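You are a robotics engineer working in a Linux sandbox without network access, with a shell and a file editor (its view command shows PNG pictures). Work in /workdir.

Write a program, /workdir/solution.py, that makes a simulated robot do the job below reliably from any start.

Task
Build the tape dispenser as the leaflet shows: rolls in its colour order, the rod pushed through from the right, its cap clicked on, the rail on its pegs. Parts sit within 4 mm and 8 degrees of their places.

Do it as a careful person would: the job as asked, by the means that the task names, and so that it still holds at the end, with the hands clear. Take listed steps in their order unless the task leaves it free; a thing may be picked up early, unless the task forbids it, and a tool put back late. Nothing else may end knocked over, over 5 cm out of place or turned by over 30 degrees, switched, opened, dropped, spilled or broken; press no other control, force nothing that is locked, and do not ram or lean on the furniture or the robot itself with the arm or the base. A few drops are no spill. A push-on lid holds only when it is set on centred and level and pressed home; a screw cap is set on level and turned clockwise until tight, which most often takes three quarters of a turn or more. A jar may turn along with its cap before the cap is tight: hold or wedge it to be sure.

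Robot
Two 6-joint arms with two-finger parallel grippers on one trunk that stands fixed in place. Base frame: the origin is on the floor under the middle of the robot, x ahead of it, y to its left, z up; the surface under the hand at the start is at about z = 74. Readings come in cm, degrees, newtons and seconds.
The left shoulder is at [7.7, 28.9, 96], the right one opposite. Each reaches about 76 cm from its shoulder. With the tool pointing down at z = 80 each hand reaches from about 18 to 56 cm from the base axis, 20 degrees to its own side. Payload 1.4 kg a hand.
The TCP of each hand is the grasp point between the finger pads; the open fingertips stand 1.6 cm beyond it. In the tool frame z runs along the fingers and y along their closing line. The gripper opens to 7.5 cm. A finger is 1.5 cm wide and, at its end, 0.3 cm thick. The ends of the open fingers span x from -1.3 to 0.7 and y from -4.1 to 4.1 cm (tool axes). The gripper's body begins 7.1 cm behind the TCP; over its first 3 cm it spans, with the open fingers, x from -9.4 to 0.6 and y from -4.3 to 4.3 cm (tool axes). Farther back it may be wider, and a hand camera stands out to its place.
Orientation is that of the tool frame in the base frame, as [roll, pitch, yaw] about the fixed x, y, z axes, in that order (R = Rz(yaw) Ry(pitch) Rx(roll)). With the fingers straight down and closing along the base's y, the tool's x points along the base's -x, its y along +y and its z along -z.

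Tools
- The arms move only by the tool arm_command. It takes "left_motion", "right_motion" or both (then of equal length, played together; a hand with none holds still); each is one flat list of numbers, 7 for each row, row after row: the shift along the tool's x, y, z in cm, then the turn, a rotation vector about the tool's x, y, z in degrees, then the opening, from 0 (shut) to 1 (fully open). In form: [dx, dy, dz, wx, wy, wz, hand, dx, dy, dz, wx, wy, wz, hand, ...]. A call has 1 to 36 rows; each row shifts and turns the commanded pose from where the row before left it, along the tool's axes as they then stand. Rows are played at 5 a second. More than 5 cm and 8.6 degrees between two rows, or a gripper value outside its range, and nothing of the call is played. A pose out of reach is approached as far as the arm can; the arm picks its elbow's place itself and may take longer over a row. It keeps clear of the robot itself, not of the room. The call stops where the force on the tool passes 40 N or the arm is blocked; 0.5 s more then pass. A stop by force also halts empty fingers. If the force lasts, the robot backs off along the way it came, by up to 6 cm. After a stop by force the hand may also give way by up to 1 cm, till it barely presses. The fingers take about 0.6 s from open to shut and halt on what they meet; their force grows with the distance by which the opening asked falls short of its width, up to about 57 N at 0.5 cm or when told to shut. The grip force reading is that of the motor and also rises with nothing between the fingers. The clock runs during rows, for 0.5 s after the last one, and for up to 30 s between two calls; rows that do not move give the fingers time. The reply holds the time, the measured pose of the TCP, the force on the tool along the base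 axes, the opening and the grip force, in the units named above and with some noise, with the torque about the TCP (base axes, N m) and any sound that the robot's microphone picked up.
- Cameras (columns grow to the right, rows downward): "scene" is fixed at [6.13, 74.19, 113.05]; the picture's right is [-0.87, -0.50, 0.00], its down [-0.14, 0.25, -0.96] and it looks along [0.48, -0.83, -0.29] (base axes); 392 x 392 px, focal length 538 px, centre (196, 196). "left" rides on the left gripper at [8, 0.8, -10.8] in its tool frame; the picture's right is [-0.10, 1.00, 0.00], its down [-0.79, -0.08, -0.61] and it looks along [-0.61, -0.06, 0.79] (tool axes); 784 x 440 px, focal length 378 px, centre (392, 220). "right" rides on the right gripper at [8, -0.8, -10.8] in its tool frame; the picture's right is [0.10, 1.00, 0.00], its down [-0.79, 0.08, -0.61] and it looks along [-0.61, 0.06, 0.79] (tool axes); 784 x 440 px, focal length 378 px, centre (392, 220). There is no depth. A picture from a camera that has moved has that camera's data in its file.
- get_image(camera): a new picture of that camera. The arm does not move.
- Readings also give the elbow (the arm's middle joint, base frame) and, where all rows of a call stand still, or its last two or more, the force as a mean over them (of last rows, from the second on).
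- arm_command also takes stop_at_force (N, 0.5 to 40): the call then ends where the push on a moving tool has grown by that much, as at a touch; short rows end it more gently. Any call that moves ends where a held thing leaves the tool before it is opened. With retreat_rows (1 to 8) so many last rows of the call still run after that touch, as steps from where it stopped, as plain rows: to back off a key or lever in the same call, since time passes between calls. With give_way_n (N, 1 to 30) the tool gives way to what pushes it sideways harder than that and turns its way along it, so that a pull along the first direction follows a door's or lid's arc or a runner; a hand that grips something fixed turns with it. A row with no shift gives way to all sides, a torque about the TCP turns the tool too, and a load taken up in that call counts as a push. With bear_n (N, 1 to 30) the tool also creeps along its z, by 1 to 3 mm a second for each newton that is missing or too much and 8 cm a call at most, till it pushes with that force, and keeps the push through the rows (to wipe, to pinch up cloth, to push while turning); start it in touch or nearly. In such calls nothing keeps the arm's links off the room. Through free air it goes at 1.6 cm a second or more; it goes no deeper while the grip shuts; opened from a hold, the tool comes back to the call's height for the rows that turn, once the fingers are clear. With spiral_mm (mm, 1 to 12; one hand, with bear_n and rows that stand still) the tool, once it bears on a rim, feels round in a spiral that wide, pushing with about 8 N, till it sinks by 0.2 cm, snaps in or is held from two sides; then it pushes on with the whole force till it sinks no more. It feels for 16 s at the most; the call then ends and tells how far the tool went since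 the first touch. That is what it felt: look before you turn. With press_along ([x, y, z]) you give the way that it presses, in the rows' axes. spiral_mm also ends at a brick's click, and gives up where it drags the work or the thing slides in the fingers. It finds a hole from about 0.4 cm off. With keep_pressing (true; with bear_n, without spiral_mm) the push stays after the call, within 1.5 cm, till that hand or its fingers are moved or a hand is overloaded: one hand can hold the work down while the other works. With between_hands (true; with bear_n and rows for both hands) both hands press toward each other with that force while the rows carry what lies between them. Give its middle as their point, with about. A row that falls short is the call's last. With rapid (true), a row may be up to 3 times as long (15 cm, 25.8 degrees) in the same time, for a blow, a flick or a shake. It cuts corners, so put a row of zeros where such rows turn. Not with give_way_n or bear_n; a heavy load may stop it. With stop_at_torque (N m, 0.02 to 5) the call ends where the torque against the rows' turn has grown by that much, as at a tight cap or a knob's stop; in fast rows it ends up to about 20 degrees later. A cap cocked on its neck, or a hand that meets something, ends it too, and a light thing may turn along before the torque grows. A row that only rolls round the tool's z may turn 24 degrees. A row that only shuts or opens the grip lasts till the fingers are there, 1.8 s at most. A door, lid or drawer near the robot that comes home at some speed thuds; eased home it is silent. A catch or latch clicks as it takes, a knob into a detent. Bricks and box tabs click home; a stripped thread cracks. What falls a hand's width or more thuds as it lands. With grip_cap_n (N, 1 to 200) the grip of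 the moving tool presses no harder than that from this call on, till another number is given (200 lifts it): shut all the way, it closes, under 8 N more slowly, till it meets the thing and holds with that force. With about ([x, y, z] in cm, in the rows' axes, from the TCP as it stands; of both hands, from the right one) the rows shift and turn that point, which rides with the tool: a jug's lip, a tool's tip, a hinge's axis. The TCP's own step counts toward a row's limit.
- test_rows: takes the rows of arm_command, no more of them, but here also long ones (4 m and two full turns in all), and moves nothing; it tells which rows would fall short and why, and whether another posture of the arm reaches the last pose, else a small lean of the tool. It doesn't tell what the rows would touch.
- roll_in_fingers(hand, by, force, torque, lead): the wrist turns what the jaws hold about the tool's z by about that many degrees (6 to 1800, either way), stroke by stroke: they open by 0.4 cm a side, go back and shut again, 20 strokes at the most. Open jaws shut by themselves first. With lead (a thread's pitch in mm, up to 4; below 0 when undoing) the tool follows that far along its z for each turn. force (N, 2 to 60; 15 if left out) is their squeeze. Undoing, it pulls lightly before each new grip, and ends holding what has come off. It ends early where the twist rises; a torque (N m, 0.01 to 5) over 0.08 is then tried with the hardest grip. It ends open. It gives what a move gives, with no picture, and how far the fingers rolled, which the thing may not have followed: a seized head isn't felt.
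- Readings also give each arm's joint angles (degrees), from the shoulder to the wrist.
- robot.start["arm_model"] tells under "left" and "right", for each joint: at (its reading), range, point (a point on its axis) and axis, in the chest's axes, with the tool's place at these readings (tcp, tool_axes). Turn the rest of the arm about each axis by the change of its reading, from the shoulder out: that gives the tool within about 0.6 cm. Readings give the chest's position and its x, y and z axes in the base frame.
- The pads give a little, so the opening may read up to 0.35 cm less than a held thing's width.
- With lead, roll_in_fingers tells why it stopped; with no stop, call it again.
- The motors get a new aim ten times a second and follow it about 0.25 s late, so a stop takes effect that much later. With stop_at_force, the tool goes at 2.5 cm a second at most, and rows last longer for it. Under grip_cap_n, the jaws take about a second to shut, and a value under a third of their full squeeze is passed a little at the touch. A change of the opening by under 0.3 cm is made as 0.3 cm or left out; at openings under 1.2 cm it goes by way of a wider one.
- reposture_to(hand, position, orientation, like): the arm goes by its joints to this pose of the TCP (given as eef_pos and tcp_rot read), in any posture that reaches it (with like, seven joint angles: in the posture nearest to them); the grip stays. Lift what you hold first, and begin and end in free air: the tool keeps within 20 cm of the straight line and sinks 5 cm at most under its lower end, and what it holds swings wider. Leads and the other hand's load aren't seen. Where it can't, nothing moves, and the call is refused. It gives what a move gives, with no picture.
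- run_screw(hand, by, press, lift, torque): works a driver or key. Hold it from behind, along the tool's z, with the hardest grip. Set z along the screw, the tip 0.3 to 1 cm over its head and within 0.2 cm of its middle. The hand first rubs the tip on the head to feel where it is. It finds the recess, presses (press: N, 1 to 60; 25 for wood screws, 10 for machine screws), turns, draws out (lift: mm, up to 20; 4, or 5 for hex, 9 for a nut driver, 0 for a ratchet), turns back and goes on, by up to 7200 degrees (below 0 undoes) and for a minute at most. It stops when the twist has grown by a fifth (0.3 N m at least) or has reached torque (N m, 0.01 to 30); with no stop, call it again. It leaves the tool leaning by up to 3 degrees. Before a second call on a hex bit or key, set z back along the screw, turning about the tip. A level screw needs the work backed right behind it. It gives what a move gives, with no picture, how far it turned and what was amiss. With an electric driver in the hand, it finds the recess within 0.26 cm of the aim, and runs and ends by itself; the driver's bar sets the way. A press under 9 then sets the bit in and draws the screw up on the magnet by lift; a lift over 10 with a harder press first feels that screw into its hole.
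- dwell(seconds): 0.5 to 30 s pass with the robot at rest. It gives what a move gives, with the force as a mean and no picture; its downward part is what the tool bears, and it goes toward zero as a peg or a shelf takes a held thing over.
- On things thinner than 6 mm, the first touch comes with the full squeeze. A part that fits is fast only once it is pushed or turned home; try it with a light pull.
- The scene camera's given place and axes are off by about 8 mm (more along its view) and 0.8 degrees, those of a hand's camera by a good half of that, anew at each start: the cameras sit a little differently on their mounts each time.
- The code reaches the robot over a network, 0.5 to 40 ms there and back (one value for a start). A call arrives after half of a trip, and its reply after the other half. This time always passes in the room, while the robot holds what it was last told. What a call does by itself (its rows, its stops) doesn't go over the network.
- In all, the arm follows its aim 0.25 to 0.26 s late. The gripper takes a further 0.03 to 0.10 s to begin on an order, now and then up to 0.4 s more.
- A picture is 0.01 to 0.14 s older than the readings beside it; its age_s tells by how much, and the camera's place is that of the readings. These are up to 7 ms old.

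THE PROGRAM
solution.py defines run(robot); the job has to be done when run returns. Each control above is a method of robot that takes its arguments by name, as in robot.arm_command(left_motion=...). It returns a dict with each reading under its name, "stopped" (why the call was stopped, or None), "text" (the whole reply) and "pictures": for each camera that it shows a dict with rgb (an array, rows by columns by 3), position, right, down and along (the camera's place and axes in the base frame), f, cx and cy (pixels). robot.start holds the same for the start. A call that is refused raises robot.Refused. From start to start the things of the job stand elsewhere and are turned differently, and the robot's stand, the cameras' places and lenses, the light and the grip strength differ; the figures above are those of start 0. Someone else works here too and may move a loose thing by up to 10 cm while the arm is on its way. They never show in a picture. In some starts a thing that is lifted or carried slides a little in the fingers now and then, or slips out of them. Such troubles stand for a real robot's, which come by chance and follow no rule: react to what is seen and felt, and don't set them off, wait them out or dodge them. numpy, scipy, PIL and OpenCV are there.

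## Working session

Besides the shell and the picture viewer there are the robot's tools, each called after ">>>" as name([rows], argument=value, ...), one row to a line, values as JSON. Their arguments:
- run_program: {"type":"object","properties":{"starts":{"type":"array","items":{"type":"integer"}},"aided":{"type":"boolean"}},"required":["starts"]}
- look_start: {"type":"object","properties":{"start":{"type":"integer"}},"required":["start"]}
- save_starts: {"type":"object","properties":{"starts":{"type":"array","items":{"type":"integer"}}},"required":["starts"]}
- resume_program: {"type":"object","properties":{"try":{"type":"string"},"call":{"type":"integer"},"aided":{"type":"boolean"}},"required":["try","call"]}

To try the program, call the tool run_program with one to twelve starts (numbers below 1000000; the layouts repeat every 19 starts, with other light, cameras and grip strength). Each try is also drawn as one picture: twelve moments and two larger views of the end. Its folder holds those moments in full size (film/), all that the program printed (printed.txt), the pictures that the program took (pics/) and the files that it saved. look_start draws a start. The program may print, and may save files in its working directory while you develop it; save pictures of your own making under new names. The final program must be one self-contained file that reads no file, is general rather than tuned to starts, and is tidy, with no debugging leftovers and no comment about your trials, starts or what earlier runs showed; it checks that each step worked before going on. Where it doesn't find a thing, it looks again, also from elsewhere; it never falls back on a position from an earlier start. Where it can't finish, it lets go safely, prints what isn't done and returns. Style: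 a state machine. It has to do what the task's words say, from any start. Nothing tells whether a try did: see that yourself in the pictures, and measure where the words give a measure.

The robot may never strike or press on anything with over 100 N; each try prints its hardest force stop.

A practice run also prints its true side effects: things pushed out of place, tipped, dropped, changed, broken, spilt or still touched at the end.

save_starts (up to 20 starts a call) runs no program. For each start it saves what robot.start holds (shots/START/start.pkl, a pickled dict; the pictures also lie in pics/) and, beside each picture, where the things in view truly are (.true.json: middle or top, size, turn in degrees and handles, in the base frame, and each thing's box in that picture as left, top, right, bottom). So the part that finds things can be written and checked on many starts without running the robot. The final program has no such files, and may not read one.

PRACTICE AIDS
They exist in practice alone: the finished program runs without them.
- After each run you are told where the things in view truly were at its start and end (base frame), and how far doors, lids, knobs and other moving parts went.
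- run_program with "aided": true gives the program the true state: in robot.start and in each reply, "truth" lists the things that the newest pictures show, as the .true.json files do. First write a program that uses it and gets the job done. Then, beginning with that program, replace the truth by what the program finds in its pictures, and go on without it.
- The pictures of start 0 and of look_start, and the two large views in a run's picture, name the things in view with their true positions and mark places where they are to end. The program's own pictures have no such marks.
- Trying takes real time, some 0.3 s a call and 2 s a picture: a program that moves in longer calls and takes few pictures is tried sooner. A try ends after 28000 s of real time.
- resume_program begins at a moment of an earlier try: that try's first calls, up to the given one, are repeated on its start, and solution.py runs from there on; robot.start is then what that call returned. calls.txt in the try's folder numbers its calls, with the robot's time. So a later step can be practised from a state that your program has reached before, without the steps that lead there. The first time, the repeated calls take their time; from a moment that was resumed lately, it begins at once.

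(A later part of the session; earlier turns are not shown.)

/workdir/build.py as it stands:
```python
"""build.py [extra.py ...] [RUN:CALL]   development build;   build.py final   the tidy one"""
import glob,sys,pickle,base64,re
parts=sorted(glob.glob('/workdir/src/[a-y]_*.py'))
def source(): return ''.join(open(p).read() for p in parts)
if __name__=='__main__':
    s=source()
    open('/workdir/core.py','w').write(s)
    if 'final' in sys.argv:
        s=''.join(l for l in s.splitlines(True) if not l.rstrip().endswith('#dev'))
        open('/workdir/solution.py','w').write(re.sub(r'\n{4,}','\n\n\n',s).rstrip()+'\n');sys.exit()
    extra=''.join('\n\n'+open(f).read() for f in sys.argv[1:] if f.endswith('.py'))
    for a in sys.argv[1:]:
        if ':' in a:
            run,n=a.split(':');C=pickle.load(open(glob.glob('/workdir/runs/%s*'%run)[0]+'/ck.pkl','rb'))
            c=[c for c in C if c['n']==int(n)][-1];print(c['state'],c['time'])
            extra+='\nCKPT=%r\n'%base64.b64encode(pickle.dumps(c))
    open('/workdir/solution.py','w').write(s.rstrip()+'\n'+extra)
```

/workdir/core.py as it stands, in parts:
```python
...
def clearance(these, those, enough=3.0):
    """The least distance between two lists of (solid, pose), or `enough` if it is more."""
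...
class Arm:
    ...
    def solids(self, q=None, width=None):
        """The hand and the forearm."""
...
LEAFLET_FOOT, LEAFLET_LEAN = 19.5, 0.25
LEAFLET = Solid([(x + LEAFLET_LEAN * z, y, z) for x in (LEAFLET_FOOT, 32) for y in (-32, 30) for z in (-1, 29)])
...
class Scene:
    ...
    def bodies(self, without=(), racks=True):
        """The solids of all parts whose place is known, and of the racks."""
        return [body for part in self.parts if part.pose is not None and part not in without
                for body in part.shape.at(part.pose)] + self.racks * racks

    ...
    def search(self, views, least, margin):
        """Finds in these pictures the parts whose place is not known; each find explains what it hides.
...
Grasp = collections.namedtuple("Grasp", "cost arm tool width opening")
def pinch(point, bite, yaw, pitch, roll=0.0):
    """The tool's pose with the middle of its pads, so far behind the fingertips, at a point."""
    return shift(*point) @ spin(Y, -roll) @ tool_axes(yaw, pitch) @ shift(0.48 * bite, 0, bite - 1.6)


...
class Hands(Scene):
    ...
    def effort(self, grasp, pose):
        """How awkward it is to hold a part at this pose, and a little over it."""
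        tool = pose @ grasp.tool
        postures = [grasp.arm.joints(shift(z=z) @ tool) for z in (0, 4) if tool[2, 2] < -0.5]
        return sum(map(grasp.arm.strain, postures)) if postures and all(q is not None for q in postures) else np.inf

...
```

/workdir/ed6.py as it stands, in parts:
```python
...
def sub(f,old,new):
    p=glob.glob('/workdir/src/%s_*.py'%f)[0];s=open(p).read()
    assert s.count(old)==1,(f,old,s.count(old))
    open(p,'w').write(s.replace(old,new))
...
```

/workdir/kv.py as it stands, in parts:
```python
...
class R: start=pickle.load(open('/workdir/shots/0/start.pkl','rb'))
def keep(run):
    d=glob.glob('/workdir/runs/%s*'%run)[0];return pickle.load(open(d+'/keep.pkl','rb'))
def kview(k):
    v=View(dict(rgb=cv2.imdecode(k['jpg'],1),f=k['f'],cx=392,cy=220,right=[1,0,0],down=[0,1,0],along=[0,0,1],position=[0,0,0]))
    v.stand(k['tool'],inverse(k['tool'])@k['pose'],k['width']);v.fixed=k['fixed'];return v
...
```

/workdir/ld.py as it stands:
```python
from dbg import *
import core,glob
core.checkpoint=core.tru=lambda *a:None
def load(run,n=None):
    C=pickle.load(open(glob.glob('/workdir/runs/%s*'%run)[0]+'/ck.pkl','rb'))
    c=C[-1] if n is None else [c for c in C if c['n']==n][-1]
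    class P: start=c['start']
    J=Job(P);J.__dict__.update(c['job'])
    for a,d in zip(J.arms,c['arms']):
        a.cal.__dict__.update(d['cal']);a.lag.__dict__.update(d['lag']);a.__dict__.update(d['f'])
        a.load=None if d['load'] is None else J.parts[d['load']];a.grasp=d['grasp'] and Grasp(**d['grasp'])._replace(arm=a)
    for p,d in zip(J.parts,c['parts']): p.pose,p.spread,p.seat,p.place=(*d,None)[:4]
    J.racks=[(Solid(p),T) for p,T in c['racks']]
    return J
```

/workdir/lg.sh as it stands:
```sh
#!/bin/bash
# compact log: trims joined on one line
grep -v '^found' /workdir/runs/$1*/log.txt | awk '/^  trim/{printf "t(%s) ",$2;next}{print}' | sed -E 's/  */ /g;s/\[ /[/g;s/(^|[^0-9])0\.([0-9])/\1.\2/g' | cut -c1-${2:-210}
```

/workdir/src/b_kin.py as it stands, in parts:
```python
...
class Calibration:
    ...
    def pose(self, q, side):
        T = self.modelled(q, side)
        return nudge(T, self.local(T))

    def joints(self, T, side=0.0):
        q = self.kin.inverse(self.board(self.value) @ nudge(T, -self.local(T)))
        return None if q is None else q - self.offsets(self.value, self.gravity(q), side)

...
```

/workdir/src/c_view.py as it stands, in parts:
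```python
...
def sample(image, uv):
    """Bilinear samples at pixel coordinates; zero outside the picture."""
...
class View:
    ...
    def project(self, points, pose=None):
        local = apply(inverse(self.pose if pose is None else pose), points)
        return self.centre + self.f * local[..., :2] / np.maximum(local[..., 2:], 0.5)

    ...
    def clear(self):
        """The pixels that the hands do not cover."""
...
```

```bash
cd /workdir && cat > t72.py <<'EOF'
from ld import *
from kv import kview,keep
K=keep('061_start59');J=load('061_start59',297)
views=[kview(K[i]) for i in range(66,84) if K[i]['fixed']]
J.search(views,0.5,10);p=J.rolls[1]
for arm in J.arms:
  for pitch in range(5,45,5):
    g=Grasp(0,arm,pinch((0,0,1.35),0,0,pitch),2.5,4.2);q=arm.joints(p.pose@g.tool)
    if q is None: print(arm.hand,pitch,None,arm.cal.joints(p.pose@g.tool));continue
    H=arm.solids(q,g.opening)
    print(arm.hand,pitch,q,round(J.effort(g,p.pose),2),'parts',np.array([clearance([h],J.bodies([p])) for h in H]),'leaf',np.array([clearance([h],[(LEAFLET,J.leaflet)]) for h in H]))
EOF
python3 t72.py; cat src/b_kin.py | sed -n 1,75p
```

```text
left 5 None [28.42 81.35 13.14 77.05 92.62 21.63]
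left 10 [29.11 65.36 44.96 56.55 94.72 22.08] 0.28 parts [3. 3. 3. 3. 3. 3. 3. 3.] leaf [ 0.54 -2.62  0.93 -2.23 -3.15 -0.15  3.    2.99]
left 15 [29.85 58.46 58.59 45.21 96.91 22.4 ] 0.0 parts [3.   3.   3.   3.   3.   3.   2.49 3.  ] leaf [ 0.89 -1.58  1.28 -1.19 -2.15  1.07  3.    3.  ]
left 20 [30.63 53.27 69.17 35.24 99.19 22.58] 0.0 parts [3.   3.   3.   3.   3.   3.   1.33 3.  ] leaf [ 1.25 -0.51  1.64 -0.12 -1.12  2.3   3.    3.  ]
left 25 [ 31.45  49.12  78.16  25.86 101.54  22.59] 0.0 parts [3.   3.   3.   3.   3.   3.   0.12 3.  ] leaf [ 1.61  0.58  2.    0.97 -0.07  3.    3.    3.  ]
left 30 [ 32.31  45.78  86.08  16.74 103.96  22.43] 0.0 parts [ 3.    3.    3.    3.    3.    3.   -1.06  3.  ] leaf [1.98 1.69 2.37 2.08 1.   3.   3.   3.  ]
left 35 [ 33.19  43.16  93.19   7.69 106.43  22.06] 0.0 parts [ 3.    3.    3.    3.    3.    3.   -1.08  3.  ] leaf [2.05 2.35 2.44 2.74 2.07 3.   3.   3.  ]
left 40 [ 34.1   41.25  99.63  -1.41 108.92  21.47] 0.0 parts [ 3.    3.    3.    3.    3.    3.   -1.08  3.  ] leaf [2.08 2.73 2.47 3.   3.   3.   3.   3.  ]
right 5 None None
right 10 None None
right 15 None None
right 20 None None
right 25 None None
right 30 [ 41.29  68.95  40.91  48.36 111.93  41.58] 0.48 parts [ 3.    3.    3.    3.    3.    3.   -1.04  3.  ] leaf [2.08 1.8  2.47 2.2  1.11 3.   3.   3.  ]
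right 35 [ 42.49  63.65  53.06  37.91 115.78  41.19] 0.03 parts [ 3.    3.    3.    3.    3.    3.   -1.06  3.  ] leaf [2.14 2.46 2.54 2.85 2.18 3.   3.   3.  ]
right 40 [ 43.7   60.14  62.07  28.73 119.66  40.48] 0.0 parts [ 3.    3.    3.    3.    3.    3.   -1.06  3.  ] leaf [2.18 2.83 2.57 3.   3.   3.   3.   3.  ]
# ---------------------------------------------------------------- arm model

JOINTS = [0, 1, 3, 4, 5, 6]


class Kinematics:
    """The arm as its motors know it, in the robot's base frame; angles in degrees."""

    def __init__(self, start, hand):
        model = start["arm_model"][hand]
        chest = frame(square_up(np.array(start["chest axes"]).T), start["chest position"])
        self.at = np.array(model["at"], float)[JOINTS]
        self.limits = np.array(model["range"], float)[JOINTS]
        self.points = apply(chest, model["point"])[JOINTS]
        self.axes = np.array([unit(chest[:3, :3] @ model["axis"][j]) for j in JOINTS])
        self.tool = chest @ frame(square_up(np.array(model["tool_axes"]).T), model["tcp"])
        point, axis = self.points[5], self.axes[5]
        self.wrist = point + axis * ((self.points[4] - point) @ axis)
        self.wrist_in_tool = apply(inverse(self.tool), self.wrist)

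    def chain(self, q):
        """The tool's pose and a point and the axis of every joint."""
        R, t, points, axes = EYE, np.zeros(3), [], []
        for point, axis, angle in zip(self.points, self.axes, np.radians(q - self.at)):
            points.append(R @ point + t)
            axes.append(R @ axis)
            R = R @ turn(axis * angle)
            t = points[-1] - R @ point
        return frame(R, t) @ self.tool, np.array(points), np.array(axes)

    def forward(self, q):
        return self.chain(q)[0]

    def jacobian(self, q):
        """Tool shift (cm) and turn (radians) for each degree of each joint."""
        T, points, axes = self.chain(q)
        return np.radians(np.vstack([np.cross(axes, T[:3, 3] - points).T, axes.T]))

    def inverse(self, T):
        """Joint angles with the elbow up, or None if the pose is too far."""
        p, (up, pitch, _, _, sway, roll) = self.points, self.axes
        wrist = apply(T, self.wrist_in_tool)
        swing = angle_about(up, self.wrist - p[0], wrist - p[0])
        back = turn(-up * swing)
        wrist = p[0] + back @ (wrist - p[0])
        D = back @ T[:3, :3] @ self.tool[:3, :3].T
        side = pitch @ cross(sway, roll)
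        lean = (np.arcsin(np.clip(pitch @ D @ roll, -1, 1)) - np.arcsin(pitch @ roll)) * np.sign(side)
        leaned = turn(sway * lean)
        total = angle_about(pitch, leaned @ roll, D @ roll)
        pitched = turn(pitch * total)
        twist = angle_about(roll, sway, (pitched @ leaned).T @ D @ sway)
        reach = wrist - pitched @ (self.wrist - p[3]) - p[1]
        upper, fore = p[2] - p[1], p[3] - p[2]
        bend = (reach @ reach - upper @ upper - fore @ fore) / (2 * np.linalg.norm(upper) * np.linalg.norm(fore))
        if abs(bend) > 1:
            return None
        rest = angle_about(pitch, upper, fore)
        elbow = np.sign(rest) * np.arccos(bend) - rest
        shoulder = angle_about(pitch, upper + turn(pitch * elbow) @ fore, reach)
        q = self.at + np.degrees([swing, shoulder, elbow, total - shoulder - elbow, lean, twist])
        middle = self.limits.mean(1)
        return middle + wrap(q - middle)


class Calibration:
    """Where the hand truly is for given motor angles, learnt from the camera's fixes on the board.

    Its unknowns are the joints' zero errors, their sag under gravity, their play and the
    board's place. What they leave unexplained at the newest fix is applied near that fix.
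    """

    MEAN = np.array([0] * 6 + [0.0, 0.3, 0.4, 0.3, 0.3, 0.0] + [0.18, 0, 0, 0, 0.04, 0.04] + [0] * 4, float)
    SPREAD = np.array([0.7, 1, 2, 2.5, 2.5, 4] + [0.01, 0.3, 0.4, 0.4, 0.4, 0.01] + [0.06, 0.02, 0.02, 0.02, 0.05, 0.05]
                      + [1.5, 1.5, 0.3, 2])
```

```bash
cd /workdir && python3 - <<'EOF'
import json,glob,numpy as np
for s in range(0,19,2):
    T={}
    for f in glob.glob('shots/%d/pics/*.true.json'%s):
        t=json.load(open(f))
        for x in (t if isinstance(t,list) else t.get('things',t)): T[x['name']]=x
    b=T['blue project board'];a=np.radians(b['yaw']+90);R=np.array([[np.cos(a),np.sin(a)],[-np.sin(a),np.cos(a)]])
    print(s,[(k,(R@(np.array(x['centre'][:2])-b['centre'][:2])).round(1).tolist(),x['size'],x['yaw']-b['yaw'],x.get('tilt'),x['foot_top_z']) for k,x in T.items() if not any(w in k for w in('divider','washi','rail','base','rod','cap','board'))])
EOF
python3 kv.py 061_start59 2 1.0 67 72 raw
```

```text
0 []
2 []
4 []
6 []
8 []
10 []
12 []
14 []
16 []
18 []
```

```bash
cd /workdir && cat > t73.py <<'EOF'
from kv import *
from scipy.optimize import minimize
# the leaflet's plane, by photo-consistency between pictures
for run,idx in(('061_start59',[67,68,72,73,77,81]),):
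    K=keep(run);V=[kview(K[i]) for i in idx]
    G=[cv2.GaussianBlur(np.log(v.raw.mean(2)+10),(0,0),1.5) for v in V];G=[g-cv2.GaussianBlur(g,(0,0),12) for g in G]
    u,z=[a.ravel() for a in np.meshgrid(np.arange(-22,6,.15),np.arange(3,14,.15))]
    def cost(p):
        P=np.c_[p[0]+p[1]*z+p[2]*(u+8.4),u,z];s=[];w=[]
        for v,g in zip(V,G):
            uv=v.project(P);s.append(sample(g,uv));w.append(sample(v.clear(),uv)>.99)
        t=0;n=0
        for i in range(len(V)):
            for j in range(i):
                m=w[i]&w[j]
                if m.sum()>800: t+=np.corrcoef(s[i][m],s[j][m])[0,1]*m.sum();n+=m.sum()
        return -t/max(n,1)
    best=sorted((cost((a,b,c)),a,b,c) for a in np.arange(21,24,.4) for b in np.arange(.15,.55,.05) for c in np.arange(-.15,.16,.05))[:3]
    print(best);r=minimize(cost,best[0][1:],method='Nelder-Mead');print(r.x,r.fun)
EOF
python3 t73.py
```

```text
[(np.float64(-0.836927235860462), np.float64(22.599999999999994), np.float64(0.5000000000000001), np.float64(2.7755575615628914e-17)), (np.float64(-0.8367934113745457), np.float64(22.599999999999994), np.float64(0.5000000000000001), np.float64(0.05000000000000002)), (np.float64(-0.8127525185430428), np.float64(22.999999999999993), np.float64(0.45000000000000007), np.float64(0.05000000000000002))]
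[21.98  0.61  0.  ] -0.9091131665936736
```

```bash
cd /workdir && cat > t73.py <<'EOF'
from kv import *
from scipy.optimize import minimize
for run in sys.argv[1:]:
    K=keep(run);V=[kview(k) for k in K[2:14] if k['fixed']]
    G=[cv2.GaussianBlur(np.log(v.raw.mean(2)+10),(0,0),2) for v in V];G=[g-cv2.GaussianBlur(g,(0,0),12) for g in G]
    u,z=[a.ravel() for a in np.meshgrid(np.arange(-20,12,.3),np.arange(1,12,.3))]
    def cost(p):
        P=np.c_[p[0]+p[1]*z+p[2]*u,u,z];s=[];w=[]
        for v,g in zip(V,G):
            uv=v.project(P);m=sample(v.clear(),uv)>.99
            if m.sum()>300: s.append(sample(g,uv));w.append(m)
        t=0;n=0
        for i in range(len(s)):
            for j in range(i):
                m=w[i]&w[j]
                if m.sum()>200: t+=np.corrcoef(s[i][m],s[j][m])[0,1]*m.sum();n+=m.sum()
        return -t/max(n,1)
    best=sorted((cost((a,b,c)),a,b,c) for a in np.arange(19,28,.7) for b in (.4,.6,.8) for c in np.arange(-.15,.16,.05))[:3]
    r=min((minimize(cost,b[1:],method='Nelder-Mead',options=dict(initial_simplex=np.array(b[1:])+np.vstack([[0,0,0],np.diag([.5,.08,.03])]),xatol=.01,fatol=.003)) for b in best),key=lambda r:r.fun);print(run,r.x,round(r.fun,2))
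EOF
(python3 t73.py 061_start58 061_start60 061_start61 061_start63 060_start38 060_start46 &  python3 t73.py 061_start64 061_start70 061_start71 060_start47 060_start48 060_start50; wait)
```

```text
061_start58 [22.63  0.58 -0.13] -0.87
061_start60 [24.16  0.58  0.16] -0.91
061_start61 [22.94  0.59 -0.17] -0.87
061_start63 [22.62  0.58  0.11] -0.87
060_start38 [24.16  0.56  0.17] -0.93
060_start46 [23.23  0.6   0.17] -0.92
061_start64 [23.3   0.57 -0.04] -0.81
061_start70 [25.21  0.58  0.08] -0.85
061_start71 [23.83  0.57 -0.1 ] -0.84
060_start47 [21.81  0.58  0.12] -0.8
060_start48 [23.49  0.56 -0.21] -0.87
060_start50 [22.46  0.57  0.06] -0.9
```

```bash
cd /workdir && python3 - <<'EOF'
from ed6 import sub
sub('h','LEAFLET_FOOT, LEAFLET_LEAN = 19.5, 0.25','LEAFLET_FOOT, LEAFLET_LEAN = 19.0, 0.5')
EOF
python3 build.py xdev.py && python3 t72.py | cut -c1-200 | sed -n 2,6p; grep "== " runs/061_start59/log.txt | sed -n 14,26p; python3 build.py xdev.py 061_start59:255
```

```text
left 10 [29.11 65.36 44.96 56.55 94.72 22.08] 0.28 parts [3. 3. 3. 3. 3. 3. 3. 3.] leaf [ 1.7   0.32  2.06  0.68 -0.29  3.    3.    3.  ]
left 15 [29.85 58.46 58.59 45.21 96.91 22.4 ] 0.0 parts [3.   3.   3.   3.   3.   3.   2.49 3.  ] leaf [2.07 1.42 2.43 1.78 0.77 3.   3.   3.  ]
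left 20 [30.63 53.27 69.17 35.24 99.19 22.58] 0.0 parts [3.   3.   3.   3.   3.   3.   1.33 3.  ] leaf [2.31 2.45 2.67 2.81 1.84 3.   3.   3.  ]
left 25 [ 31.45  49.12  78.16  25.86 101.54  22.59] 0.0 parts [3.   3.   3.   3.   3.   3.   0.12 3.  ] leaf [2.34 2.82 2.7  3.   2.92 3.   3.   3.  ]
left 30 [ 32.31  45.78  86.08  16.74 103.96  22.43] 0.0 parts [ 3.    3.    3.    3.    3.    3.   -1.06  3.  ] leaf [2.38 3.   2.73 3.   3.   3.   3.   3.  ]
== set_roll call 195 t 464.50
== set_roll call 213 t 499.60
== set_roll call 229 t 527.40
== set_roll call 248 t 558.20
== recover call 255 t 576.70
== survey call 256 t 577.60
== recover call 297 t 671.90
== survey call 297 t 671.90
== recover call 337 t 764.10
== survey call 337 t 764.10
== recover call 377 t 858.50
== survey call 377 t 858.50
== recover call 417 t 952.00
recover 576.7
```

>>> resume_program(try="061_start59", call=255, aided=true)

```text
start 59: the program ran to its end; ended at 1276 s after 537 calls; force stops 0; side effects: none; picture: runs/062_start59/film.png
truly, at the start (base frame, cm): dispenser base middle [42.5, 16.4, 76.8], turned -110.0 degrees; divider middle [40.0, 52.1, 78.5], turned -90.0 degrees; divider middle [40.0, 48.1, 78.5], turned -90.0 degrees; divider middle [40.0, 44.1, 78.5], turned -90.0 degrees; divider middle [40.0, 40.1, 78.5], turned -90.0 degrees; divider middle [40.0, 36.1, 78.5], turned -90.0 degrees; divider middle [40.0, 32.1, 78.5], turned -90.0 degrees; washi tape middle [26.4, -13.6, 77.2], turned -180.0 degrees; washi tape middle [26.4, -24.8, 77.2], turned -180.0 degrees; washi tape middle [26.4, -2.4, 77.2], turned -180.0 degrees; washi tape middle [26.4, -19.2, 77.2], turned -180.0 degrees; washi tape middle [26.4, -8.0, 77.2], turned -180.0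 degrees; dispenser rod middle [44.4, -13.2, 76.2], turned -98.0 degrees; front rail middle [26.1, 11.8, 76.3], turned 60.0 degrees; end cap middle [27.0, 36.1, 76.2], turned -90.0 degrees; blue project board middle [32.0, 13.6, 75.1], turned -90.0 degrees
truly, at the end (base frame, cm): dispenser base middle [36.8, 3.3, 76.8], turned -93.0 degrees; divider middle [38.4, 11.7, 80.0], turned 87.0 degrees; divider middle [38.2, 8.4, 80.0], turned 87.0 degrees; divider middle [38.0, 5.0, 80.0], turned 87.0 degrees; divider middle [37.9, 1.6, 80.0], turned 87.0 degrees; divider middle [37.7, -1.8, 80.0], turned 87.0 degrees; divider middle [37.5, -5.2, 80.0], turned 87.0 degrees; washi tape middle [38.4, 10.2, 79.8], turned -3.0 degrees; washi tape middle [38.2, 6.8, 79.8], turned -3.0 degrees; washi tape middle [38.0, 3.5, 79.8], turned -3.0 degrees; washi tape middle [37.8, 0.0, 79.8], turned -3.0 degrees; washi tape middle [37.5, -3.4, 79.8], turned -3.0 degrees; dispenser rod middle [38.0, 2.8, 79.8], turned -3.0 degrees; front rail middle [33.1, 3.5, 79.0], turned -94.0 degrees; end cap middle [38.6, 13.0, 79.8], turned 177.0 degrees; blue project board middle [32.0, 13.7, 75.1], turned -90.0 degrees
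The dispenser is built.
```

```bash
cd /workdir && ./lg.sh 062 190 | grep "==\|TROUB\|convey\|chose\|TRUE\|rod at\|final rod\|final cap\|track" | awk '/== push_rod/{c++} c<1&&!/track/ || c>=4' | head -90
```

```text
== recover call 255 t 576.70
== survey call 256 t 577.80
== set_roll call 297 t 671.90
convey yellow roll left .95 .33 2.50 [7.28 -24.88 2.2 ] -.00 10.61
chose yellow roll right .40 .40
== set_roll call 331 t 753.30
chose pink roll right .71 .57
== take_rod call 349 t 785.40
chose rod right .00 .00
== aim_rod call 373 t 830.10
TRUE poised [36.7, 2.8] -94.00 (.0 -.3 .0/6) (-.1 -.3 .0/5) (-.1 -.3 .0/5) (-.1 -.3 .0/5) (-.0 -.3 .0/5) (-.0 .2 .0/4) rod(.1 -20.6 -.1/90) rolls -.3 -.3 -.3 -.3 .1
TRUE steady [36.7, 2.8] -94.00 (-.0 .0 .0/0) (-.1 -.3 .0/5) (-.1 -.3 .0/5) (-.1 -.3 .0/5) (-.0 -.3 .0/5) (-.0 .2 .0/4) rod(.1 -20.6 -.1/90) rolls -.2 -.3 -.3 -.3 .1
TRUE end [36.7, 2.8] -94.00 (-.0 .0 .0/0) (-.1 -.2 .0/4) (-.1 -.3 .0/5) (-.1 -.3 .0/5) (-.0 -.3 .0/5) (-.0 .2 .0/4) rod(-.1 -19.2 -.4/91) rolls -.2 -.3 -.3 -.3 .1
TRUE relaxed [36.7, 2.8] -94.00 (-.0 .0 .0/0) (-.1 -.2 .0/4) (-.1 -.3 .0/5) (-.1 -.3 .0/5) (-.0 -.3 .0/5) (-.0 .2 .0/4) rod(-.1 -19.2 .0/91) rolls -.2 -.3 -.3 -.3 .1
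rod at [-1.47 -19.18 .17 -.06 -.46 .49]
TRUE poised [36.7, 2.8] -94.00 (-.0 .0 .0/0) (-.1 -.2 .0/4) (-.1 -.3 .0/5) (-.1 -.3 .0/5) (-.0 -.3 .0/5) (-.0 .2 .0/4) rod(.1 -20.7 .0/90) rolls -.2 -.3 -.3 -.3 .1
TRUE steady [36.7, 2.8] -94.00 (-.0 .0 .0/0) (-.1 -.2 .0/4) (-.1 -.3 .0/5) (-.1 -.3 .0/5) (-.0 -.3 .0/5) (-.0 .2 .0/4) rod(.1 -20.7 .0/90) rolls -.2 -.3 -.3 -.3 .1
TRUE end [36.7, 2.8] -94.00 (-.0 .0 .0/0) (-.1 -.2 .0/4) (-.1 -.3 .0/5) (-.1 -.3 .0/5) (-.0 -.3 .0/5) (-.0 .2 .0/4) rod(-.2 -18.7 .0/90) rolls -.2 -.3 -.3 -.3 .1
TRUE relaxed [36.7, 2.8] -94.00 (-.0 .0 .0/0) (-.1 -.2 .0/4) (-.1 -.3 .0/5) (-.1 -.3 .0/5) (-.0 -.3 .0/5) (-.0 .2 .0/4) rod(-.2 -18.7 .1/91) rolls -.2 -.3 -.3 -.3 .1
rod at [-1.4 -18.67 .18 -.29 -.2 -.06]
== push_rod call 507 t 942.70
track [-0. .01 -0. ] .93 76 -5.3/.89 -9.8/.94 -4.1/.82 .2/.91 -.0/.99 -5.1/.60
TRUE steady [36.7, 3.0] -94.00 (-.0 .1 .0/0) (.1 .1 .0/0) (.0 .1 .1/1) (-.0 .3 .0/5) (-.1 .3 .0/4) (-.0 .3 .0/5) rod(-.0 -10.6 -.2/89) rolls -.1 .3 .3 .3 .2
TRUE end [36.7, 3.1] -94.00 (-.0 .0 .0/0) (.1 .0 .0/0) (.0 -.0 .0/0) (.1 .5 .2/11) (-.1 .3 .0/6) (-.0 .3 .0/6) rod(.0 -6.8 .0/90) rolls -.2 .2 .2 .5 .3
track [0. .02 .04] 1.00 166 -5.4/.87 -.1/1.00 -5.5/.95 -.0/.85 -.6/.88 -9.8/.64
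TRUE relaxed [36.7, 3.1] -94.00 (-.0 .0 .0/0) (.1 .0 .0/0) (.0 -.0 .0/0) (.1 .5 .2/10) (-.1 .3 .0/5) (-.0 .3 .0/6) rod(.0 -6.9 .0/89) rolls -.2 .2 .2 .4 .2
rod at [-.46 -6.88 -.05 -.21 .4 -.25]
== push_rod call 535 t 966.70
track [-.01 -.01 .02] .94 79 -5.4/.94 .0/.96 -5.1/.96 .1/.96 .3/.98 -9.4/.92
TRUE steady [36.7, 3.2] -94.00 (.1 .0 .0/0) (.1 .1 .0/0) (.1 .1 .0/1) (.1 .1 .0/1) (-.1 .3 .0/5) (-.1 .2 .0/5) rod(.0 -7.2 -.2/89) rolls -.2 .2 .2 .2 .3
TRUE end [36.7, 3.2] -94.00 (.1 .1 .0/0) (.1 .1 .0/0) (.1 -.0 .0/0) (-.0 .1 .0/0) (.0 .6 .1/10) (-.1 .3 .0/6) rod(.1 -3.3 .0/90) rolls -.1 .2 .2 .2 .5
track [.04 .15 .35] .99 216 -5.5/.86 .2/.95 -9.1/.92 -.0/.88 -.5/.88 .0/1.00
TRUE relaxed [36.7, 3.2] -94.00 (.1 .1 .0/0) (.1 .1 .0/0) (.1 -.0 .0/0) (-.0 .1 .0/0) (.0 .5 .1/9) (-.1 .2 .0/6) rod(.1 -3.3 .0/89) rolls -.1 .2 .2 .2 .5
rod at [-.23 -3.35 -.15 -.54 .21 -.42]
== home_rod call 565 t 992.80
track [-.01 .01 .09] 1.00 73 -5.3/.91 .2/.95 -8.7/.98 .1/.97 .6/.99 -.0/1.00
TRUE steady [36.7, 3.2] -94.00 (.1 -.1 .0/3) (.1 .1 .0/0) (.1 -.0 .0/0) (.1 .1 .0/0) (.0 .1 .0/1) (-.1 .2 .0/5) rod(.1 -3.6 -.1/89) rolls -.1 .2 .2 .2 .3
TRUE end [36.7, 3.3] -93.00 (.0 .6 .2/10) (.0 .5 .1/10) (.1 .3 .0/6) (.1 .2 .0/4) (.1 -.1 .0/0) (.1 .1 .0/4) rod(.2 .4 .0/91) rolls .5 .5 .3 .1 .1
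track [.01 .02 .09] .98 225 -4.2/.86 -4.7/.83 -.3/.90 -8.1/.87 -8.3/.84 -3.8/1.00
TRUE relaxed [36.7, 3.3] -93.00 (.0 .5 .1/9) (.0 .5 .0/8) (.1 .3 .0/5) (.1 .2 .0/4) (.1 -.1 .0/0) (.1 .1 .0/4) rod(.1 .4 .0/90) rolls .5 .4 .3 .1 .1
rod at [.12 .34 .01 -.16 -.07 -.09]
track [0. -0. -.02] .96 245 -4.2/.86 -4.6/.74 -.3/.88 -6.2/.81 -5.3/.94 -3.8/1.00
TRUE relaxed [36.7, 3.3] -93.00 (.0 .3 .0/5) (.0 .4 .0/7) (.1 .3 .0/5) (.1 .2 .0/4) (.1 -.1 .0/0) (.1 .1 .0/4) rod(.1 .3 .0/90) rolls .3 .4 .3 .1 .1
rod at [.07 .24 .02 -.11 -.22 .29]
track [-0. -0. -0.] .97 244 -3.5/.86 -4.6/.73 -.3/.88 -3.7/.87 -4.8/.93 -3.9/1.00
TRUE relaxed [36.7, 3.3] -93.00 (.0 .3 .0/5) (.1 .3 .0/5) (.1 .3 .0/5) (.1 .2 .0/4) (.1 -.1 .0/0) (.1 .1 .0/3) rod(.1 .1 .0/90) rolls .3 .3 .3 .1 .1
rod at [.12 .06 .05 .01 -.39 .43]
== set_cap call 612 t 1029.50
convey cap left .41 .17 2.40 [.61 13.99 1.2 ] -.00 3.62
chose cap left .31 .20
track [.03 -.03 -.07] .97 182 .8/.98 -.3/.25 -.7/.83 -.8/.62 -3.7/.92 -2.1/.64
track [.01 .02 .17] 1.00 100 .8/.97 -2.9/.00 5.5/1.00 .6/.59 1.1/.72 1.1/.75
track [0. .01 .03] 1.00 106 2.1/.94 .5/.38 4.6/1.00 2.1/.53 1.0/.75 -1.1/1.00
track [-0. .01 .05] .98 115 .5/1.00 -3.2/.00 5.1/1.00 2.9/.55 .9/.62 -1.1/1.00
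TRUE poised [36.8, 3.3] -93.00 (-.1 .3 .0/5) (-.0 .3 .0/5) (-.0 .3 .0/5) (-.1 .2 .0/3) (-.1 -.1 .0/1) (-.1 .1 .1/3) rod(-.1 .1 .0/89) cap(-.0 2.3 .0/90) rolls .3 .3 .3 .1 .1
TRUE end [36.8, 3.3] -93.00 (-.1 .3 .0/5) (-.0 .3 .0/5) (-.0 .3 .0/5) (-.1 .2 .0/3) (-.1 .0 .0/0) (-.0 -.1 .0/0) rod(.0 .1 -.1/90) cap(-.1 .1 -.1/89) rolls .3 .3 .3 .1 .1
track [-.02 -.02 -.21] .97 260 1.9/.86 -4.1/.00 1.4/.89 1.6/.21 -4.2/.91 1.3/.96
TRUE relaxed [36.8, 3.3] -93.00 (-.1 .3 .0/5) (-.0 .3 .0/5) (-.0 .3 .0/5) (-.1 .2 .0/3) (-.1 .0 .0/0) (-.0 -.1 .0/0) rod(.0 .1 -.1/90) cap(-.0 .1 -.1/89) rolls .3 .3 .3 .1 .1
rod at [.13 -.14 -.19 -.37 .33 -.16]
== click_cap call 666 t 1118.20
TRUE end [36.8, 3.3] -93.00 (-.1 .3 .0/5) (-.0 .3 .0/5) (-.0 .3 .0/5) (-.1 .2 .0/3) (-.1 .0 .0/0) (-.0 -.1 .0/0) rod(.0 -.0 -.1/90) cap(-.1 .0 -.2/90) rolls .3 .3 .3 .1 .1
track [0. 0. -.01] .91 277 1.9/1.00 -3.5/.00 1.3/.94 .5/.74 -3.6/.91 -1.3/1.00
TRUE relaxed [36.8, 3.3] -93.00 (-.1 .3 .0/5) (-.0 .3 .0/5) (-.0 .3 .0/5) (-.1 .2 .0/3) (-.1 .0 .0/0) (-.0 .0 .0/0) rod(.0 -.0 -.1/90) cap(-.0 .0 -.2/90) rolls .3 .3 .3 .1 .1
rod at [.04 -.17 -.12 -.24 .1 -.08]
== inspect call 686 t 1134.20
track [.05 0. -.13] 1.00 168 -.2/1.00 -3.8/.98 -.3/.95 -4.0/.77 -4.7/.89 -2.0/.73
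TRUE inspect [36.8, 3.3] -93.00 (-.1 .3 .0/5) (-.0 .3 .0/4) (-.0 .2 .0/4) (-.1 .2 .0/2) (-.1 .0 .0/0) (-.0 -.1 .0/0) rod(.0 -.0 -.2/90) cap(-.0 -.1 -.2/90) rolls .3 .3 .3 .1 .1
final rod [.03 .02 .01 -.53 .03 .14] .75 28
final cap [-.14 -.01 -.08 -.08 0. .06] 1.00 48
track [-.05 -0. .04] .96 51 -.6/.61 -4.0/.92 -.5/.95 -4.3/.93 -4.9/.95 -2.2/.72
TRUE steady [36.8, 3.3] -93.00 (-.1 .1 .0/0) (-.0 .2 .0/4) (-.0 .2 .0/4) (-.1 .1 .0/2) (-.1 .0 .0/0) (-.0 -.1 .0/0) rod(.0 -.0 -.2/90) cap(-.0 -.1 -.2/90) rolls .3 .3 .3 .1 .1
track [.05 0. -.04] .97 191 -.0/.99 -3.3/1.00 -.2/.93 -3.5/.83 -.1/.95 -1.6/.85
TRUE inspect [36.8, 3.3] -93.00 (-.1 .1 .0/0) (-.0 .2 .0/4) (-.0 .2 .0/3) (-.1 .1 .0/2) (-.1 .0 .0/0) (-.0 -.1 .0/0) rod(.0 -.0 -.2/90) cap(-.0 -.1 -.2/90) rolls .3 .3 .3 .1 .1
final rod [.03 .01 .01 -.52 .03 .13] .95 22
final cap [-.14 -.03 -.08 -.04 0. .07] 1.00 50
track [-.05 -0. .09] 1.00 43 -.3/.94 -3.2/.99 -.3/.96 -3.5/.97 .0/.88 -1.6/.81
TRUE steady [36.8, 3.3] -93.00 (-.1 .1 .0/0) (-.0 .1 .0/0) (-.0 .2 .0/3) (-.1 .1 .0/2) (-.1 .0 .0/0) (-.0 -.1 .0/0) rod(.0 -.0 -.2/90) cap(-.0 -.1 -.2/90) rolls .2 .3 .3 .1 .1
track [.04 -.01 -.31] .99 172 -.1/.98 -3.0/.97 -.4/1.00 -.3/.92 -.1/.94 -1.6/.93
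TRUE inspect [36.8, 3.3] -93.00 (-.1 .1 .0/0) (-.0 .1 .0/0) (-.0 .2 .0/3) (-.1 .1 .0/1) (-.1 .0 .0/0) (-.0 -.1 .0/0) rod(.0 -.0 -.2/90) cap(-.0 -.1 -.2/90) rolls .2 .3 .3 .1 .1
final rod [.05 .03 .02 -.64 .04 .2 ] .91 22
final cap [-.16 -.02 -.09 .03 -0. .06] 1.00 48
track [-.05 .01 .35] 1.00 71 -.1/.95 -3.0/.99 -.2/1.00 -.1/.97 .1/.98 -1.4/.86
TRUE steady [36.8, 3.3] -93.00 (-.1 .1 .0/0) (-.0 .1 .0/0) (-.0 .1 .0/0) (-.1 .1 .0/1) (-.1 .0 .0/0) (-.0 -.1 .0/0) rod(.0 -.1 -.2/90) cap(-.0 -.2 -.2/90) rolls .2 .2 .3 .1 .1
track [-.01 .02 .1 ] 1.00 185 .6/.96 -.0/.83 -.2/.97 -.1/.97 .1/.97 -.9/.90
TRUE inspect [36.8, 3.3] -93.00 (-.1 .1 .0/0) (-.0 .1 .0/0) (-.0 -.0 .0/0) (-.1 .1 .0/1) (-.1 .0 .0/0) (-.0 -.1 .0/0) rod(.0 -.1 -.2/90) cap(-.0 -.2 -.2/90) rolls .2 .2 .3 .1 .1
final rod [.03 -.04 .02 -.7 .04 .13] .86 22
final cap [-.05 -.13 -.03 .05 -0. .07] 1.00 50
== set_rail call 740 t 1194.80
chose rail left .17 .17
track [.02 -.01 -.04] .75 280 -.2/.29 -.3/.81 -.1/.78 -.1/.81 -.4/.95 -.9/.64
```

```bash
cd /workdir && python3 build.py xdev.py
```

```text
(no output)
```

>>> run_program(starts=[72,73,74,75,76,77,78,79,80,81])

```text
start 72: the program ran to its end; ended at 1298 s after 627 calls; force stops 0; side effects: none; picture: runs/063_start72/film.png
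truly, at the start (base frame, cm): dispenser base middle [37.6, 13.8, 76.8], turned 99.0 degrees; divider middle [40.2, 51.6, 78.5], turned -90.0 degrees; divider middle [40.2, 47.6, 78.5], turned -90.0 degrees; divider middle [40.2, 43.6, 78.5], turned -90.0 degrees; divider middle [40.2, 39.6, 78.5], turned -90.0 degrees; divider middle [40.2, 35.6, 78.5], turned -90.0 degrees; divider middle [40.2, 31.6, 78.5], turned -90.0 degrees; washi tape middle [26.8, -14.1, 77.2], turned 179.0 degrees; washi tape middle [26.8, -25.3, 77.2], turned 179.0 degrees; washi tape middle [26.8, -2.9, 77.2], turned 179.0 degrees; washi tape middle [26.8, -19.7, 77.2], turned 179.0 degrees; washi tape middle [26.8, -8.5, 77.2], turned 179.0 degrees; dispenser rod middle [44.8, -13.6, 76.2], turned -93.0 degrees; front rail middle [21.2, 14.3, 76.3], turned -63.0 degrees; end cap middle [27.2, 35.6, 76.2], turned -90.0 degrees; blue project board middle [32.2, 13.1, 75.1], turned -90.0 degrees
truly, at the end (base frame, cm): dispenser base middle [36.7, 2.5, 76.8], turned -94.0 degrees; divider middle [38.5, 10.8, 80.0], turned 86.0 degrees; divider middle [38.2, 7.4, 80.0], turned 86.0 degrees; divider middle [38.0, 4.1, 80.0], turned 86.0 degrees; divider middle [37.8, 0.7, 80.0], turned 86.0 degrees; divider middle [37.5, -2.7, 80.0], turned 86.0 degrees; divider middle [37.3, -6.1, 80.0], turned -94.0 degrees; washi tape middle [38.3, 8.9, 79.8], turned -4.0 degrees; washi tape middle [38.1, 5.8, 79.8], turned -4.0 degrees; washi tape middle [37.8, 2.6, 79.8], turned 176.0 degrees; washi tape middle [37.7, -0.8, 79.8], turned -4.0 degrees; washi tape middle [37.4, -4.2, 79.8], turned -4.0 degrees; dispenser rod middle [37.9, 2.0, 79.8], turned -4.0 degrees; front rail middle [33.1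, 2.7, 79.0], turned -94.0 degrees; end cap middle [38.7, 12.2, 79.8], turned 176.0 degrees; folded teal t-shirt middle [49.6, -48.2, 77.1], turned -89.0 degrees
The dispenser is built.

start 73: the simulator could not run this start; take another

start 74: the program ran to its end; ended at 1122 s after 567 calls; force stops 0; side effects: none; picture: runs/063_start74/film.png
truly, at the start (base frame, cm): dispenser base middle [43.2, -5.8, 76.8], turned 71.0 degrees; divider middle [45.6, 29.0, 78.5], turned -89.0 degrees; divider middle [45.7, 25.0, 78.5], turned -89.0 degrees; divider middle [45.7, 21.0, 78.5], turned -89.0 degrees; divider middle [45.8, 17.0, 78.5], turned -89.0 degrees; divider middle [45.8, 13.0, 78.5], turned -89.0 degrees; divider middle [45.9, 9.0, 78.5], turned -89.0 degrees; washi tape middle [32.9, -36.8, 77.2], turned -179.0 degrees; washi tape middle [33.0, -48.0, 77.2], turned -179.0 degrees; washi tape middle [32.8, -25.6, 77.2], turned -179.0 degrees; washi tape middle [33.0, -42.4, 77.2], turned -179.0 degrees; washi tape middle [32.8, -31.2, 77.2], turned -179.0 degrees; dispenser rod middle [50.9, -36.1, 76.2], turned -93.0 degrees; front rail middle [31.7, -11.7, 76.3], turned -93.0 degrees; end cap middle [32.8, 12.9, 76.2], turned -89.0 degrees; blue project board middle [38.1, -9.6, 75.1], turned -89.0 degrees
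truly, at the end (base frame, cm): dispenser base middle [32.0, 0.1, 76.8], turned -93.0 degrees; divider middle [33.7, 8.4, 80.0], turned -93.0 degrees; divider middle [33.5, 5.1, 80.0], turned -93.0 degrees; divider middle [33.3, 1.7, 80.0], turned -93.0 degrees; divider middle [33.1, -1.7, 80.0], turned -93.0 degrees; divider middle [32.9, -5.1, 80.0], turned -93.0 degrees; divider middle [32.7, -8.5, 80.0], turned -93.0 degrees; washi tape middle [33.6, 6.9, 79.8], turned -3.0 degrees; washi tape middle [33.4, 3.5, 79.8], turned -3.0 degrees; washi tape middle [33.2, 0.2, 79.8], turned -3.0 degrees; washi tape middle [33.0, -3.2, 79.8], turned -3.0 degrees; washi tape middle [32.8, -6.6, 79.8], turned 177.0 degrees; dispenser rod middle [33.3, -0.4, 79.8], turned -4.0 degrees; front rail middle [28.3, 0.2, 79.0], turned -93.0 degrees; end cap middle [33.9, 9.8, 79.8], turned -3.0 degrees; blue project board middle [38.1, -9.5, 75.1], turned -89.0 degrees
The dispenser is built.

start 75: the program ran to its end; ended at 1118 s after 563 calls; force stops 0; side effects: none; picture: runs/063_start75/film.png
truly, at the start (base frame, cm): dispenser base middle [43.8, -12.8, 76.8], turned -91.0 degrees; divider middle [41.0, 29.1, 78.5], turned -91.0 degrees; divider middle [41.0, 25.1, 78.5], turned -91.0 degrees; divider middle [41.0, 21.1, 78.5], turned -91.0 degrees; divider middle [40.9, 17.1, 78.5], turned -91.0 degrees; divider middle [40.9, 13.1, 78.5], turned -91.0 degrees; divider middle [40.8, 9.1, 78.5], turned -91.0 degrees; washi tape middle [26.9, -36.5, 77.2], turned 175.0 degrees; washi tape middle [26.8, -47.7, 77.2], turned 175.0 degrees; washi tape middle [27.0, -25.3, 77.2], turned 175.0 degrees; washi tape middle [26.9, -42.1, 77.2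], turned 175.0 degrees; washi tape middle [27.0, -30.9, 77.2], turned 175.0 degrees; dispenser rod middle [44.9, -36.2, 76.2], turned -98.0 degrees; front rail middle [21.9, -6.3, 76.3], turned 102.0 degrees; end cap middle [27.9, 13.2, 76.2], turned -91.0 degrees; blue project board middle [32.7, -9.3, 75.1], turned -91.0 degrees
truly, at the end (base frame, cm): dispenser base middle [29.5, 0.0, 76.8], turned -95.0 degrees; divider middle [31.4, 8.3, 80.0], turned -95.0 degrees; divider middle [31.1, 4.9, 80.0], turned -95.0 degrees; divider middle [30.9, 1.5, 80.0], turned -95.0 degrees; divider middle [30.6, -1.8, 80.0], turned -95.0 degrees; divider middle [30.3, -5.2, 80.0], turned -94.0 degrees; divider middle [30.1, -8.6, 80.0], turned -95.0 degrees; washi tape middle [31.2, 6.6, 79.8], turned -5.0 degrees; washi tape middle [31.0, 3.4, 79.8], turned -5.0 degrees; washi tape middle [30.7, 0.0, 79.8], turned 175.0 degrees; washi tape middle [30.4, -3.3, 79.8], turned -5.0 degrees; washi tape middle [30.2, -6.7, 79.8], turned -5.0 degrees; dispenser rod middle [30.8, -0.5, 79.8], turned -4.0 degrees; front rail middle [25.9, 0.2, 79.0], turned 85.0 degrees; end cap middle [31.6, 9.8, 79.8], turned -4.0 degrees; blue project board middle [32.7, -9.2, 75.1], turned -91.0 degrees
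The dispenser is built.

start 76: the simulator could not run this start; take another

start 77: the program ran to its end; ended at 1142 s after 578 calls; force stops 0; side effects: none; picture: runs/063_start77/film.png
truly, at the start (base frame, cm): dispenser base middle [38.3, -3.0, 76.8], turned 150.0 degrees; divider middle [40.3, 35.0, 78.5], turned -91.0 degrees; divider middle [40.3, 31.0, 78.5], turned -91.0 degrees; divider middle [40.2, 27.0, 78.5], turned -91.0 degrees; divider middle [40.2, 23.0, 78.5], turned -91.0 degrees; divider middle [40.1, 19.0, 78.5], turned -91.0 degrees; divider middle [40.1, 15.0, 78.5], turned -91.0 degrees; washi tape middle [26.0, -30.5, 77.2], turned 178.0 degrees; washi tape middle [25.8, -41.7, 77.2], turned 178.0 degrees; washi tape middle [26.1, -19.3, 77.2], turned 178.0 degrees; washi tape middle [25.9, -36.1, 77.2], turned 178.0 degrees; washi tape middle [26.0, -24.9, 77.2], turned 178.0 degrees; dispenser rod middle [44.0, -30.2, 76.2], turned -95.0 degrees; front rail middle [23.3, -1.8, 76.3], turned -91.0 degrees; end cap middle [27.1, 19.2, 76.2], turned -91.0 degrees; blue project board middle [31.8, -3.4, 75.1], turned -91.0 degrees
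truly, at the end (base frame, cm): dispenser base middle [33.6, 2.2, 76.8], turned -95.0 degrees; divider middle [35.6, 10.5, 80.0], turned 84.0 degrees; divider middle [35.3, 7.1, 80.0], turned -95.0 degrees; divider middle [35.0, 3.8, 80.0], turned -95.0 degrees; divider middle [34.7, 0.4, 80.0], turned -95.0 degrees; divider middle [34.3, -3.0, 80.0], turned -95.0 degrees; divider middle [34.0, -6.4, 80.0], turned -95.0 degrees; washi tape middle [35.4, 8.6, 79.8], turned -5.0 degrees; washi tape middle [35.1, 5.5, 79.8], turned -5.0 degrees; washi tape middle [34.8, 2.3, 79.8], turned -5.0 degrees; washi tape middle [34.5, -1.1, 79.8], turned -5.0 degrees; washi tape middle [34.2, -4.5, 79.8], turned -5.0 degrees; dispenser rod middle [34.9, 1.7, 79.8], turned -5.0 degrees; front rail middle [30.0, 2.5, 79.0], turned -96.0 degrees; end cap middle [35.8, 11.9, 79.8], turned -5.0 degrees; blue project board middle [31.9, -3.2, 75.1], turned -91.0 degrees
push_rod: the fingers did not get round the divider
The dispenser is built.

start 78: the program ran to its end; ended at 1145 s after 586 calls; force stops 0; side effects: none; picture: runs/063_start78/film.png
truly, at the start (base frame, cm): dispenser base middle [42.4, 16.4, 76.8], turned -110.0 degrees; divider middle [40.0, 52.1, 78.5], turned -90.0 degrees; divider middle [40.0, 48.1, 78.5], turned -90.0 degrees; divider middle [40.0, 44.1, 78.5], turned -90.0 degrees; divider middle [40.0, 40.1, 78.5], turned -90.0 degrees; divider middle [40.0, 36.1, 78.5], turned -90.0 degrees; divider middle [40.0, 32.1, 78.5], turned -90.0 degrees; washi tape middle [26.4, -13.6, 77.2], turned -180.0 degrees; washi tape middle [26.4, -24.8, 77.2], turned -180.0 degrees; washi tape middle [26.4, -2.4, 77.2], turned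 -180.0 degrees; washi tape middle [26.4, -19.2, 77.2], turned -180.0 degrees; washi tape middle [26.4, -8.0, 77.2], turned -180.0 degrees; dispenser rod middle [44.4, -13.1, 76.2], turned -98.0 degrees; front rail middle [26.1, 11.8, 76.3], turned 60.0 degrees; end cap middle [27.0, 36.1, 76.2], turned -90.0 degrees; blue project board middle [32.0, 13.6, 75.1], turned -90.0 degrees
truly, at the end (base frame, cm): dispenser base middle [37.1, 3.0, 76.8], turned -94.0 degrees; divider middle [38.9, 11.3, 80.0], turned 86.0 degrees; divider middle [38.7, 8.1, 80.0], turned 86.0 degrees; divider middle [38.5, 4.6, 80.0], turned 86.0 degrees; divider middle [38.2, 1.2, 80.0], turned 86.0 degrees; divider middle [37.9, -2.1, 80.0], turned 85.0 degrees; divider middle [37.7, -5.6, 80.0], turned 86.0 degrees; washi tape middle [38.8, 9.7, 79.8], turned -4.0 degrees; washi tape middle [38.6, 6.5, 79.8], turned -4.0 degrees; washi tape middle [38.3, 3.1, 79.8], turned 176.0 degrees; washi tape middle [38.1, -0.3, 79.8], turned -4.0 degrees; washi tape middle [37.8, -3.7, 79.8], turned 176.0 degrees; dispenser rod middle [38.4, 2.4, 79.8], turned -4.0 degrees; front rail middle [33.5, 3.3, 79.0], turned -95.0 degrees; end cap middle [39.1, 12.7, 79.8], turned -4.0 degrees; folded teal t-shirt middle [49.6, -48.2, 77.1], turned -89.0 degrees
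The dispenser is built.

start 79: the program did not end by itself; ended at 62 s after 28 calls; force stops 0; side effects: none; picture: runs/063_start79/film.png
truly, at the start (base frame, cm): dispenser base middle [36.9, -11.3, 76.8], turned -90.0 degrees; divider middle [41.7, 36.0, 78.5], turned -90.0 degrees; divider middle [41.6, 32.0, 78.5], turned -90.0 degrees; divider middle [41.6, 28.0, 78.5], turned -90.0 degrees; divider middle [41.6, 24.0, 78.5], turned -90.0 degrees; divider middle [41.5, 20.0, 78.5], turned -90.0 degrees; divider middle [41.5, 16.0, 78.5], turned -90.0 degrees; washi tape middle [27.7, -29.6, 77.2], turned 175.0 degrees; washi tape middle [27.6, -40.8, 77.2], turned 175.0 degrees; washi tape middle [27.8, -18.4, 77.2], turned 175.0 degrees; washi tape middle [27.7, -35.2, 77.2], turned 175.0 degrees; washi tape middle [27.7, -24.0, 77.2], turned 175.0 degrees; dispenser rod middle [45.7, -29.3, 76.2], turned -92.0 degrees; front rail middle [24.0, 4.9, 76.3], turned -59.0 degrees; end cap middle [28.5, 20.1, 76.2], turned -90.0 degrees; blue project board middle [33.4, -2.5, 75.1], turned -90.0 degrees
truly, at the end (base frame, cm): dispenser base middle [36.9, -11.3, 76.8], turned -90.0 degrees; divider middle [41.7, 36.0, 78.5], turned -90.0 degrees; divider middle [41.6, 32.0, 78.5], turned -90.0 degrees; divider middle [41.6, 28.0, 78.5], turned -90.0 degrees; divider middle [41.6, 24.0, 78.5], turned -90.0 degrees; divider middle [41.5, 20.0, 78.5], turned -90.0 degrees; divider middle [41.5, 16.0, 78.5], turned -90.0 degrees; washi tape middle [27.7, -29.6, 77.2], turned 175.0 degrees; washi tape middle [27.6, -40.8, 77.2], turned 175.0 degrees; washi tape middle [27.8, -18.4, 77.2], turned 175.0 degrees; washi tape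 middle [27.7, -35.2, 77.2], turned 175.0 degrees; washi tape middle [27.7, -24.0, 77.2], turned 175.0 degrees; dispenser rod middle [45.7, -29.3, 76.2], turned -92.0 degrees; front rail middle [24.0, 4.9, 76.3], turned -59.0 degrees; end cap middle [28.5, 20.1, 76.2], turned -90.0 degrees; folded teal t-shirt middle [49.6, -63.2, 77.1], turned -89.0 degrees

start 80: the simulator could not run this start; take another

start 81: the program ran to its end; ended at 1016 s after 551 calls; force stops 0; side effects: none; picture: runs/063_start81/film.png
truly, at the start (base frame, cm): dispenser base middle [49.4, 2.8, 76.8], turned -178.0 degrees; divider middle [49.0, 33.1, 78.5], turned -89.0 degrees; divider middle [49.1, 29.1, 78.5], turned -89.0 degrees; divider middle [49.2, 25.1, 78.5], turned -89.0 degrees; divider middle [49.2, 21.1, 78.5], turned -89.0 degrees; divider middle [49.3, 17.1, 78.5], turned -89.0 degrees; divider middle [49.4, 13.1, 78.5], turned -89.0 degrees; washi tape middle [36.8, -32.9, 77.2], turned -175.0 degrees; washi tape middle [37.0, -44.1, 77.2], turned -175.0 degrees; washi tape middle [36.6, -21.7, 77.2], turned -175.0 degrees; washi tape middle [36.9, -38.5, 77.2], turned -175.0 degrees; washi tape middle [36.7, -27.3, 77.2], turned -175.0 degrees; dispenser rod middle [54.8, -32.0, 76.2], turned -94.0 degrees; front rail middle [32.9, -9.7, 76.3], turned -89.0 degrees; end cap middle [36.3, 16.8, 76.2], turned -89.0 degrees; blue project board middle [41.7, -5.6, 75.1], turned -89.0 degrees
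truly, at the end (base frame, cm): dispenser base middle [30.9, 2.2, 76.8], turned -93.0 degrees; divider middle [32.6, 10.6, 80.0], turned 87.0 degrees; divider middle [32.4, 7.2, 80.0], turned -93.0 degrees; divider middle [32.2, 3.8, 80.0], turned -93.0 degrees; divider middle [32.0, 0.4, 80.0], turned -93.0 degrees; divider middle [31.9, -3.0, 80.0], turned -93.0 degrees; divider middle [31.6, -6.3, 80.0], turned -93.0 degrees; washi tape middle [32.5, 9.0, 79.8], turned 177.0 degrees; washi tape middle [32.3, 5.6, 79.8], turned -3.0 degrees; washi tape middle [32.1, 2.3, 79.8], turned -3.0 degrees; washi tape middle [31.9, -1.1, 79.8], turned 177.0 degrees; washi tape middle [31.7, -4.5, 79.8], turned -3.0 degrees; dispenser rod middle [32.2, 1.8, 79.8], turned -3.0 degrees; front rail middle [27.3, 2.4, 79.0], turned -93.0 degrees; end cap middle [32.8, 12.0, 79.8], turned -3.0 degrees; blue project board middle [41.8, -5.5, 75.1], turned -89.0 degrees
The dispenser is built.
```

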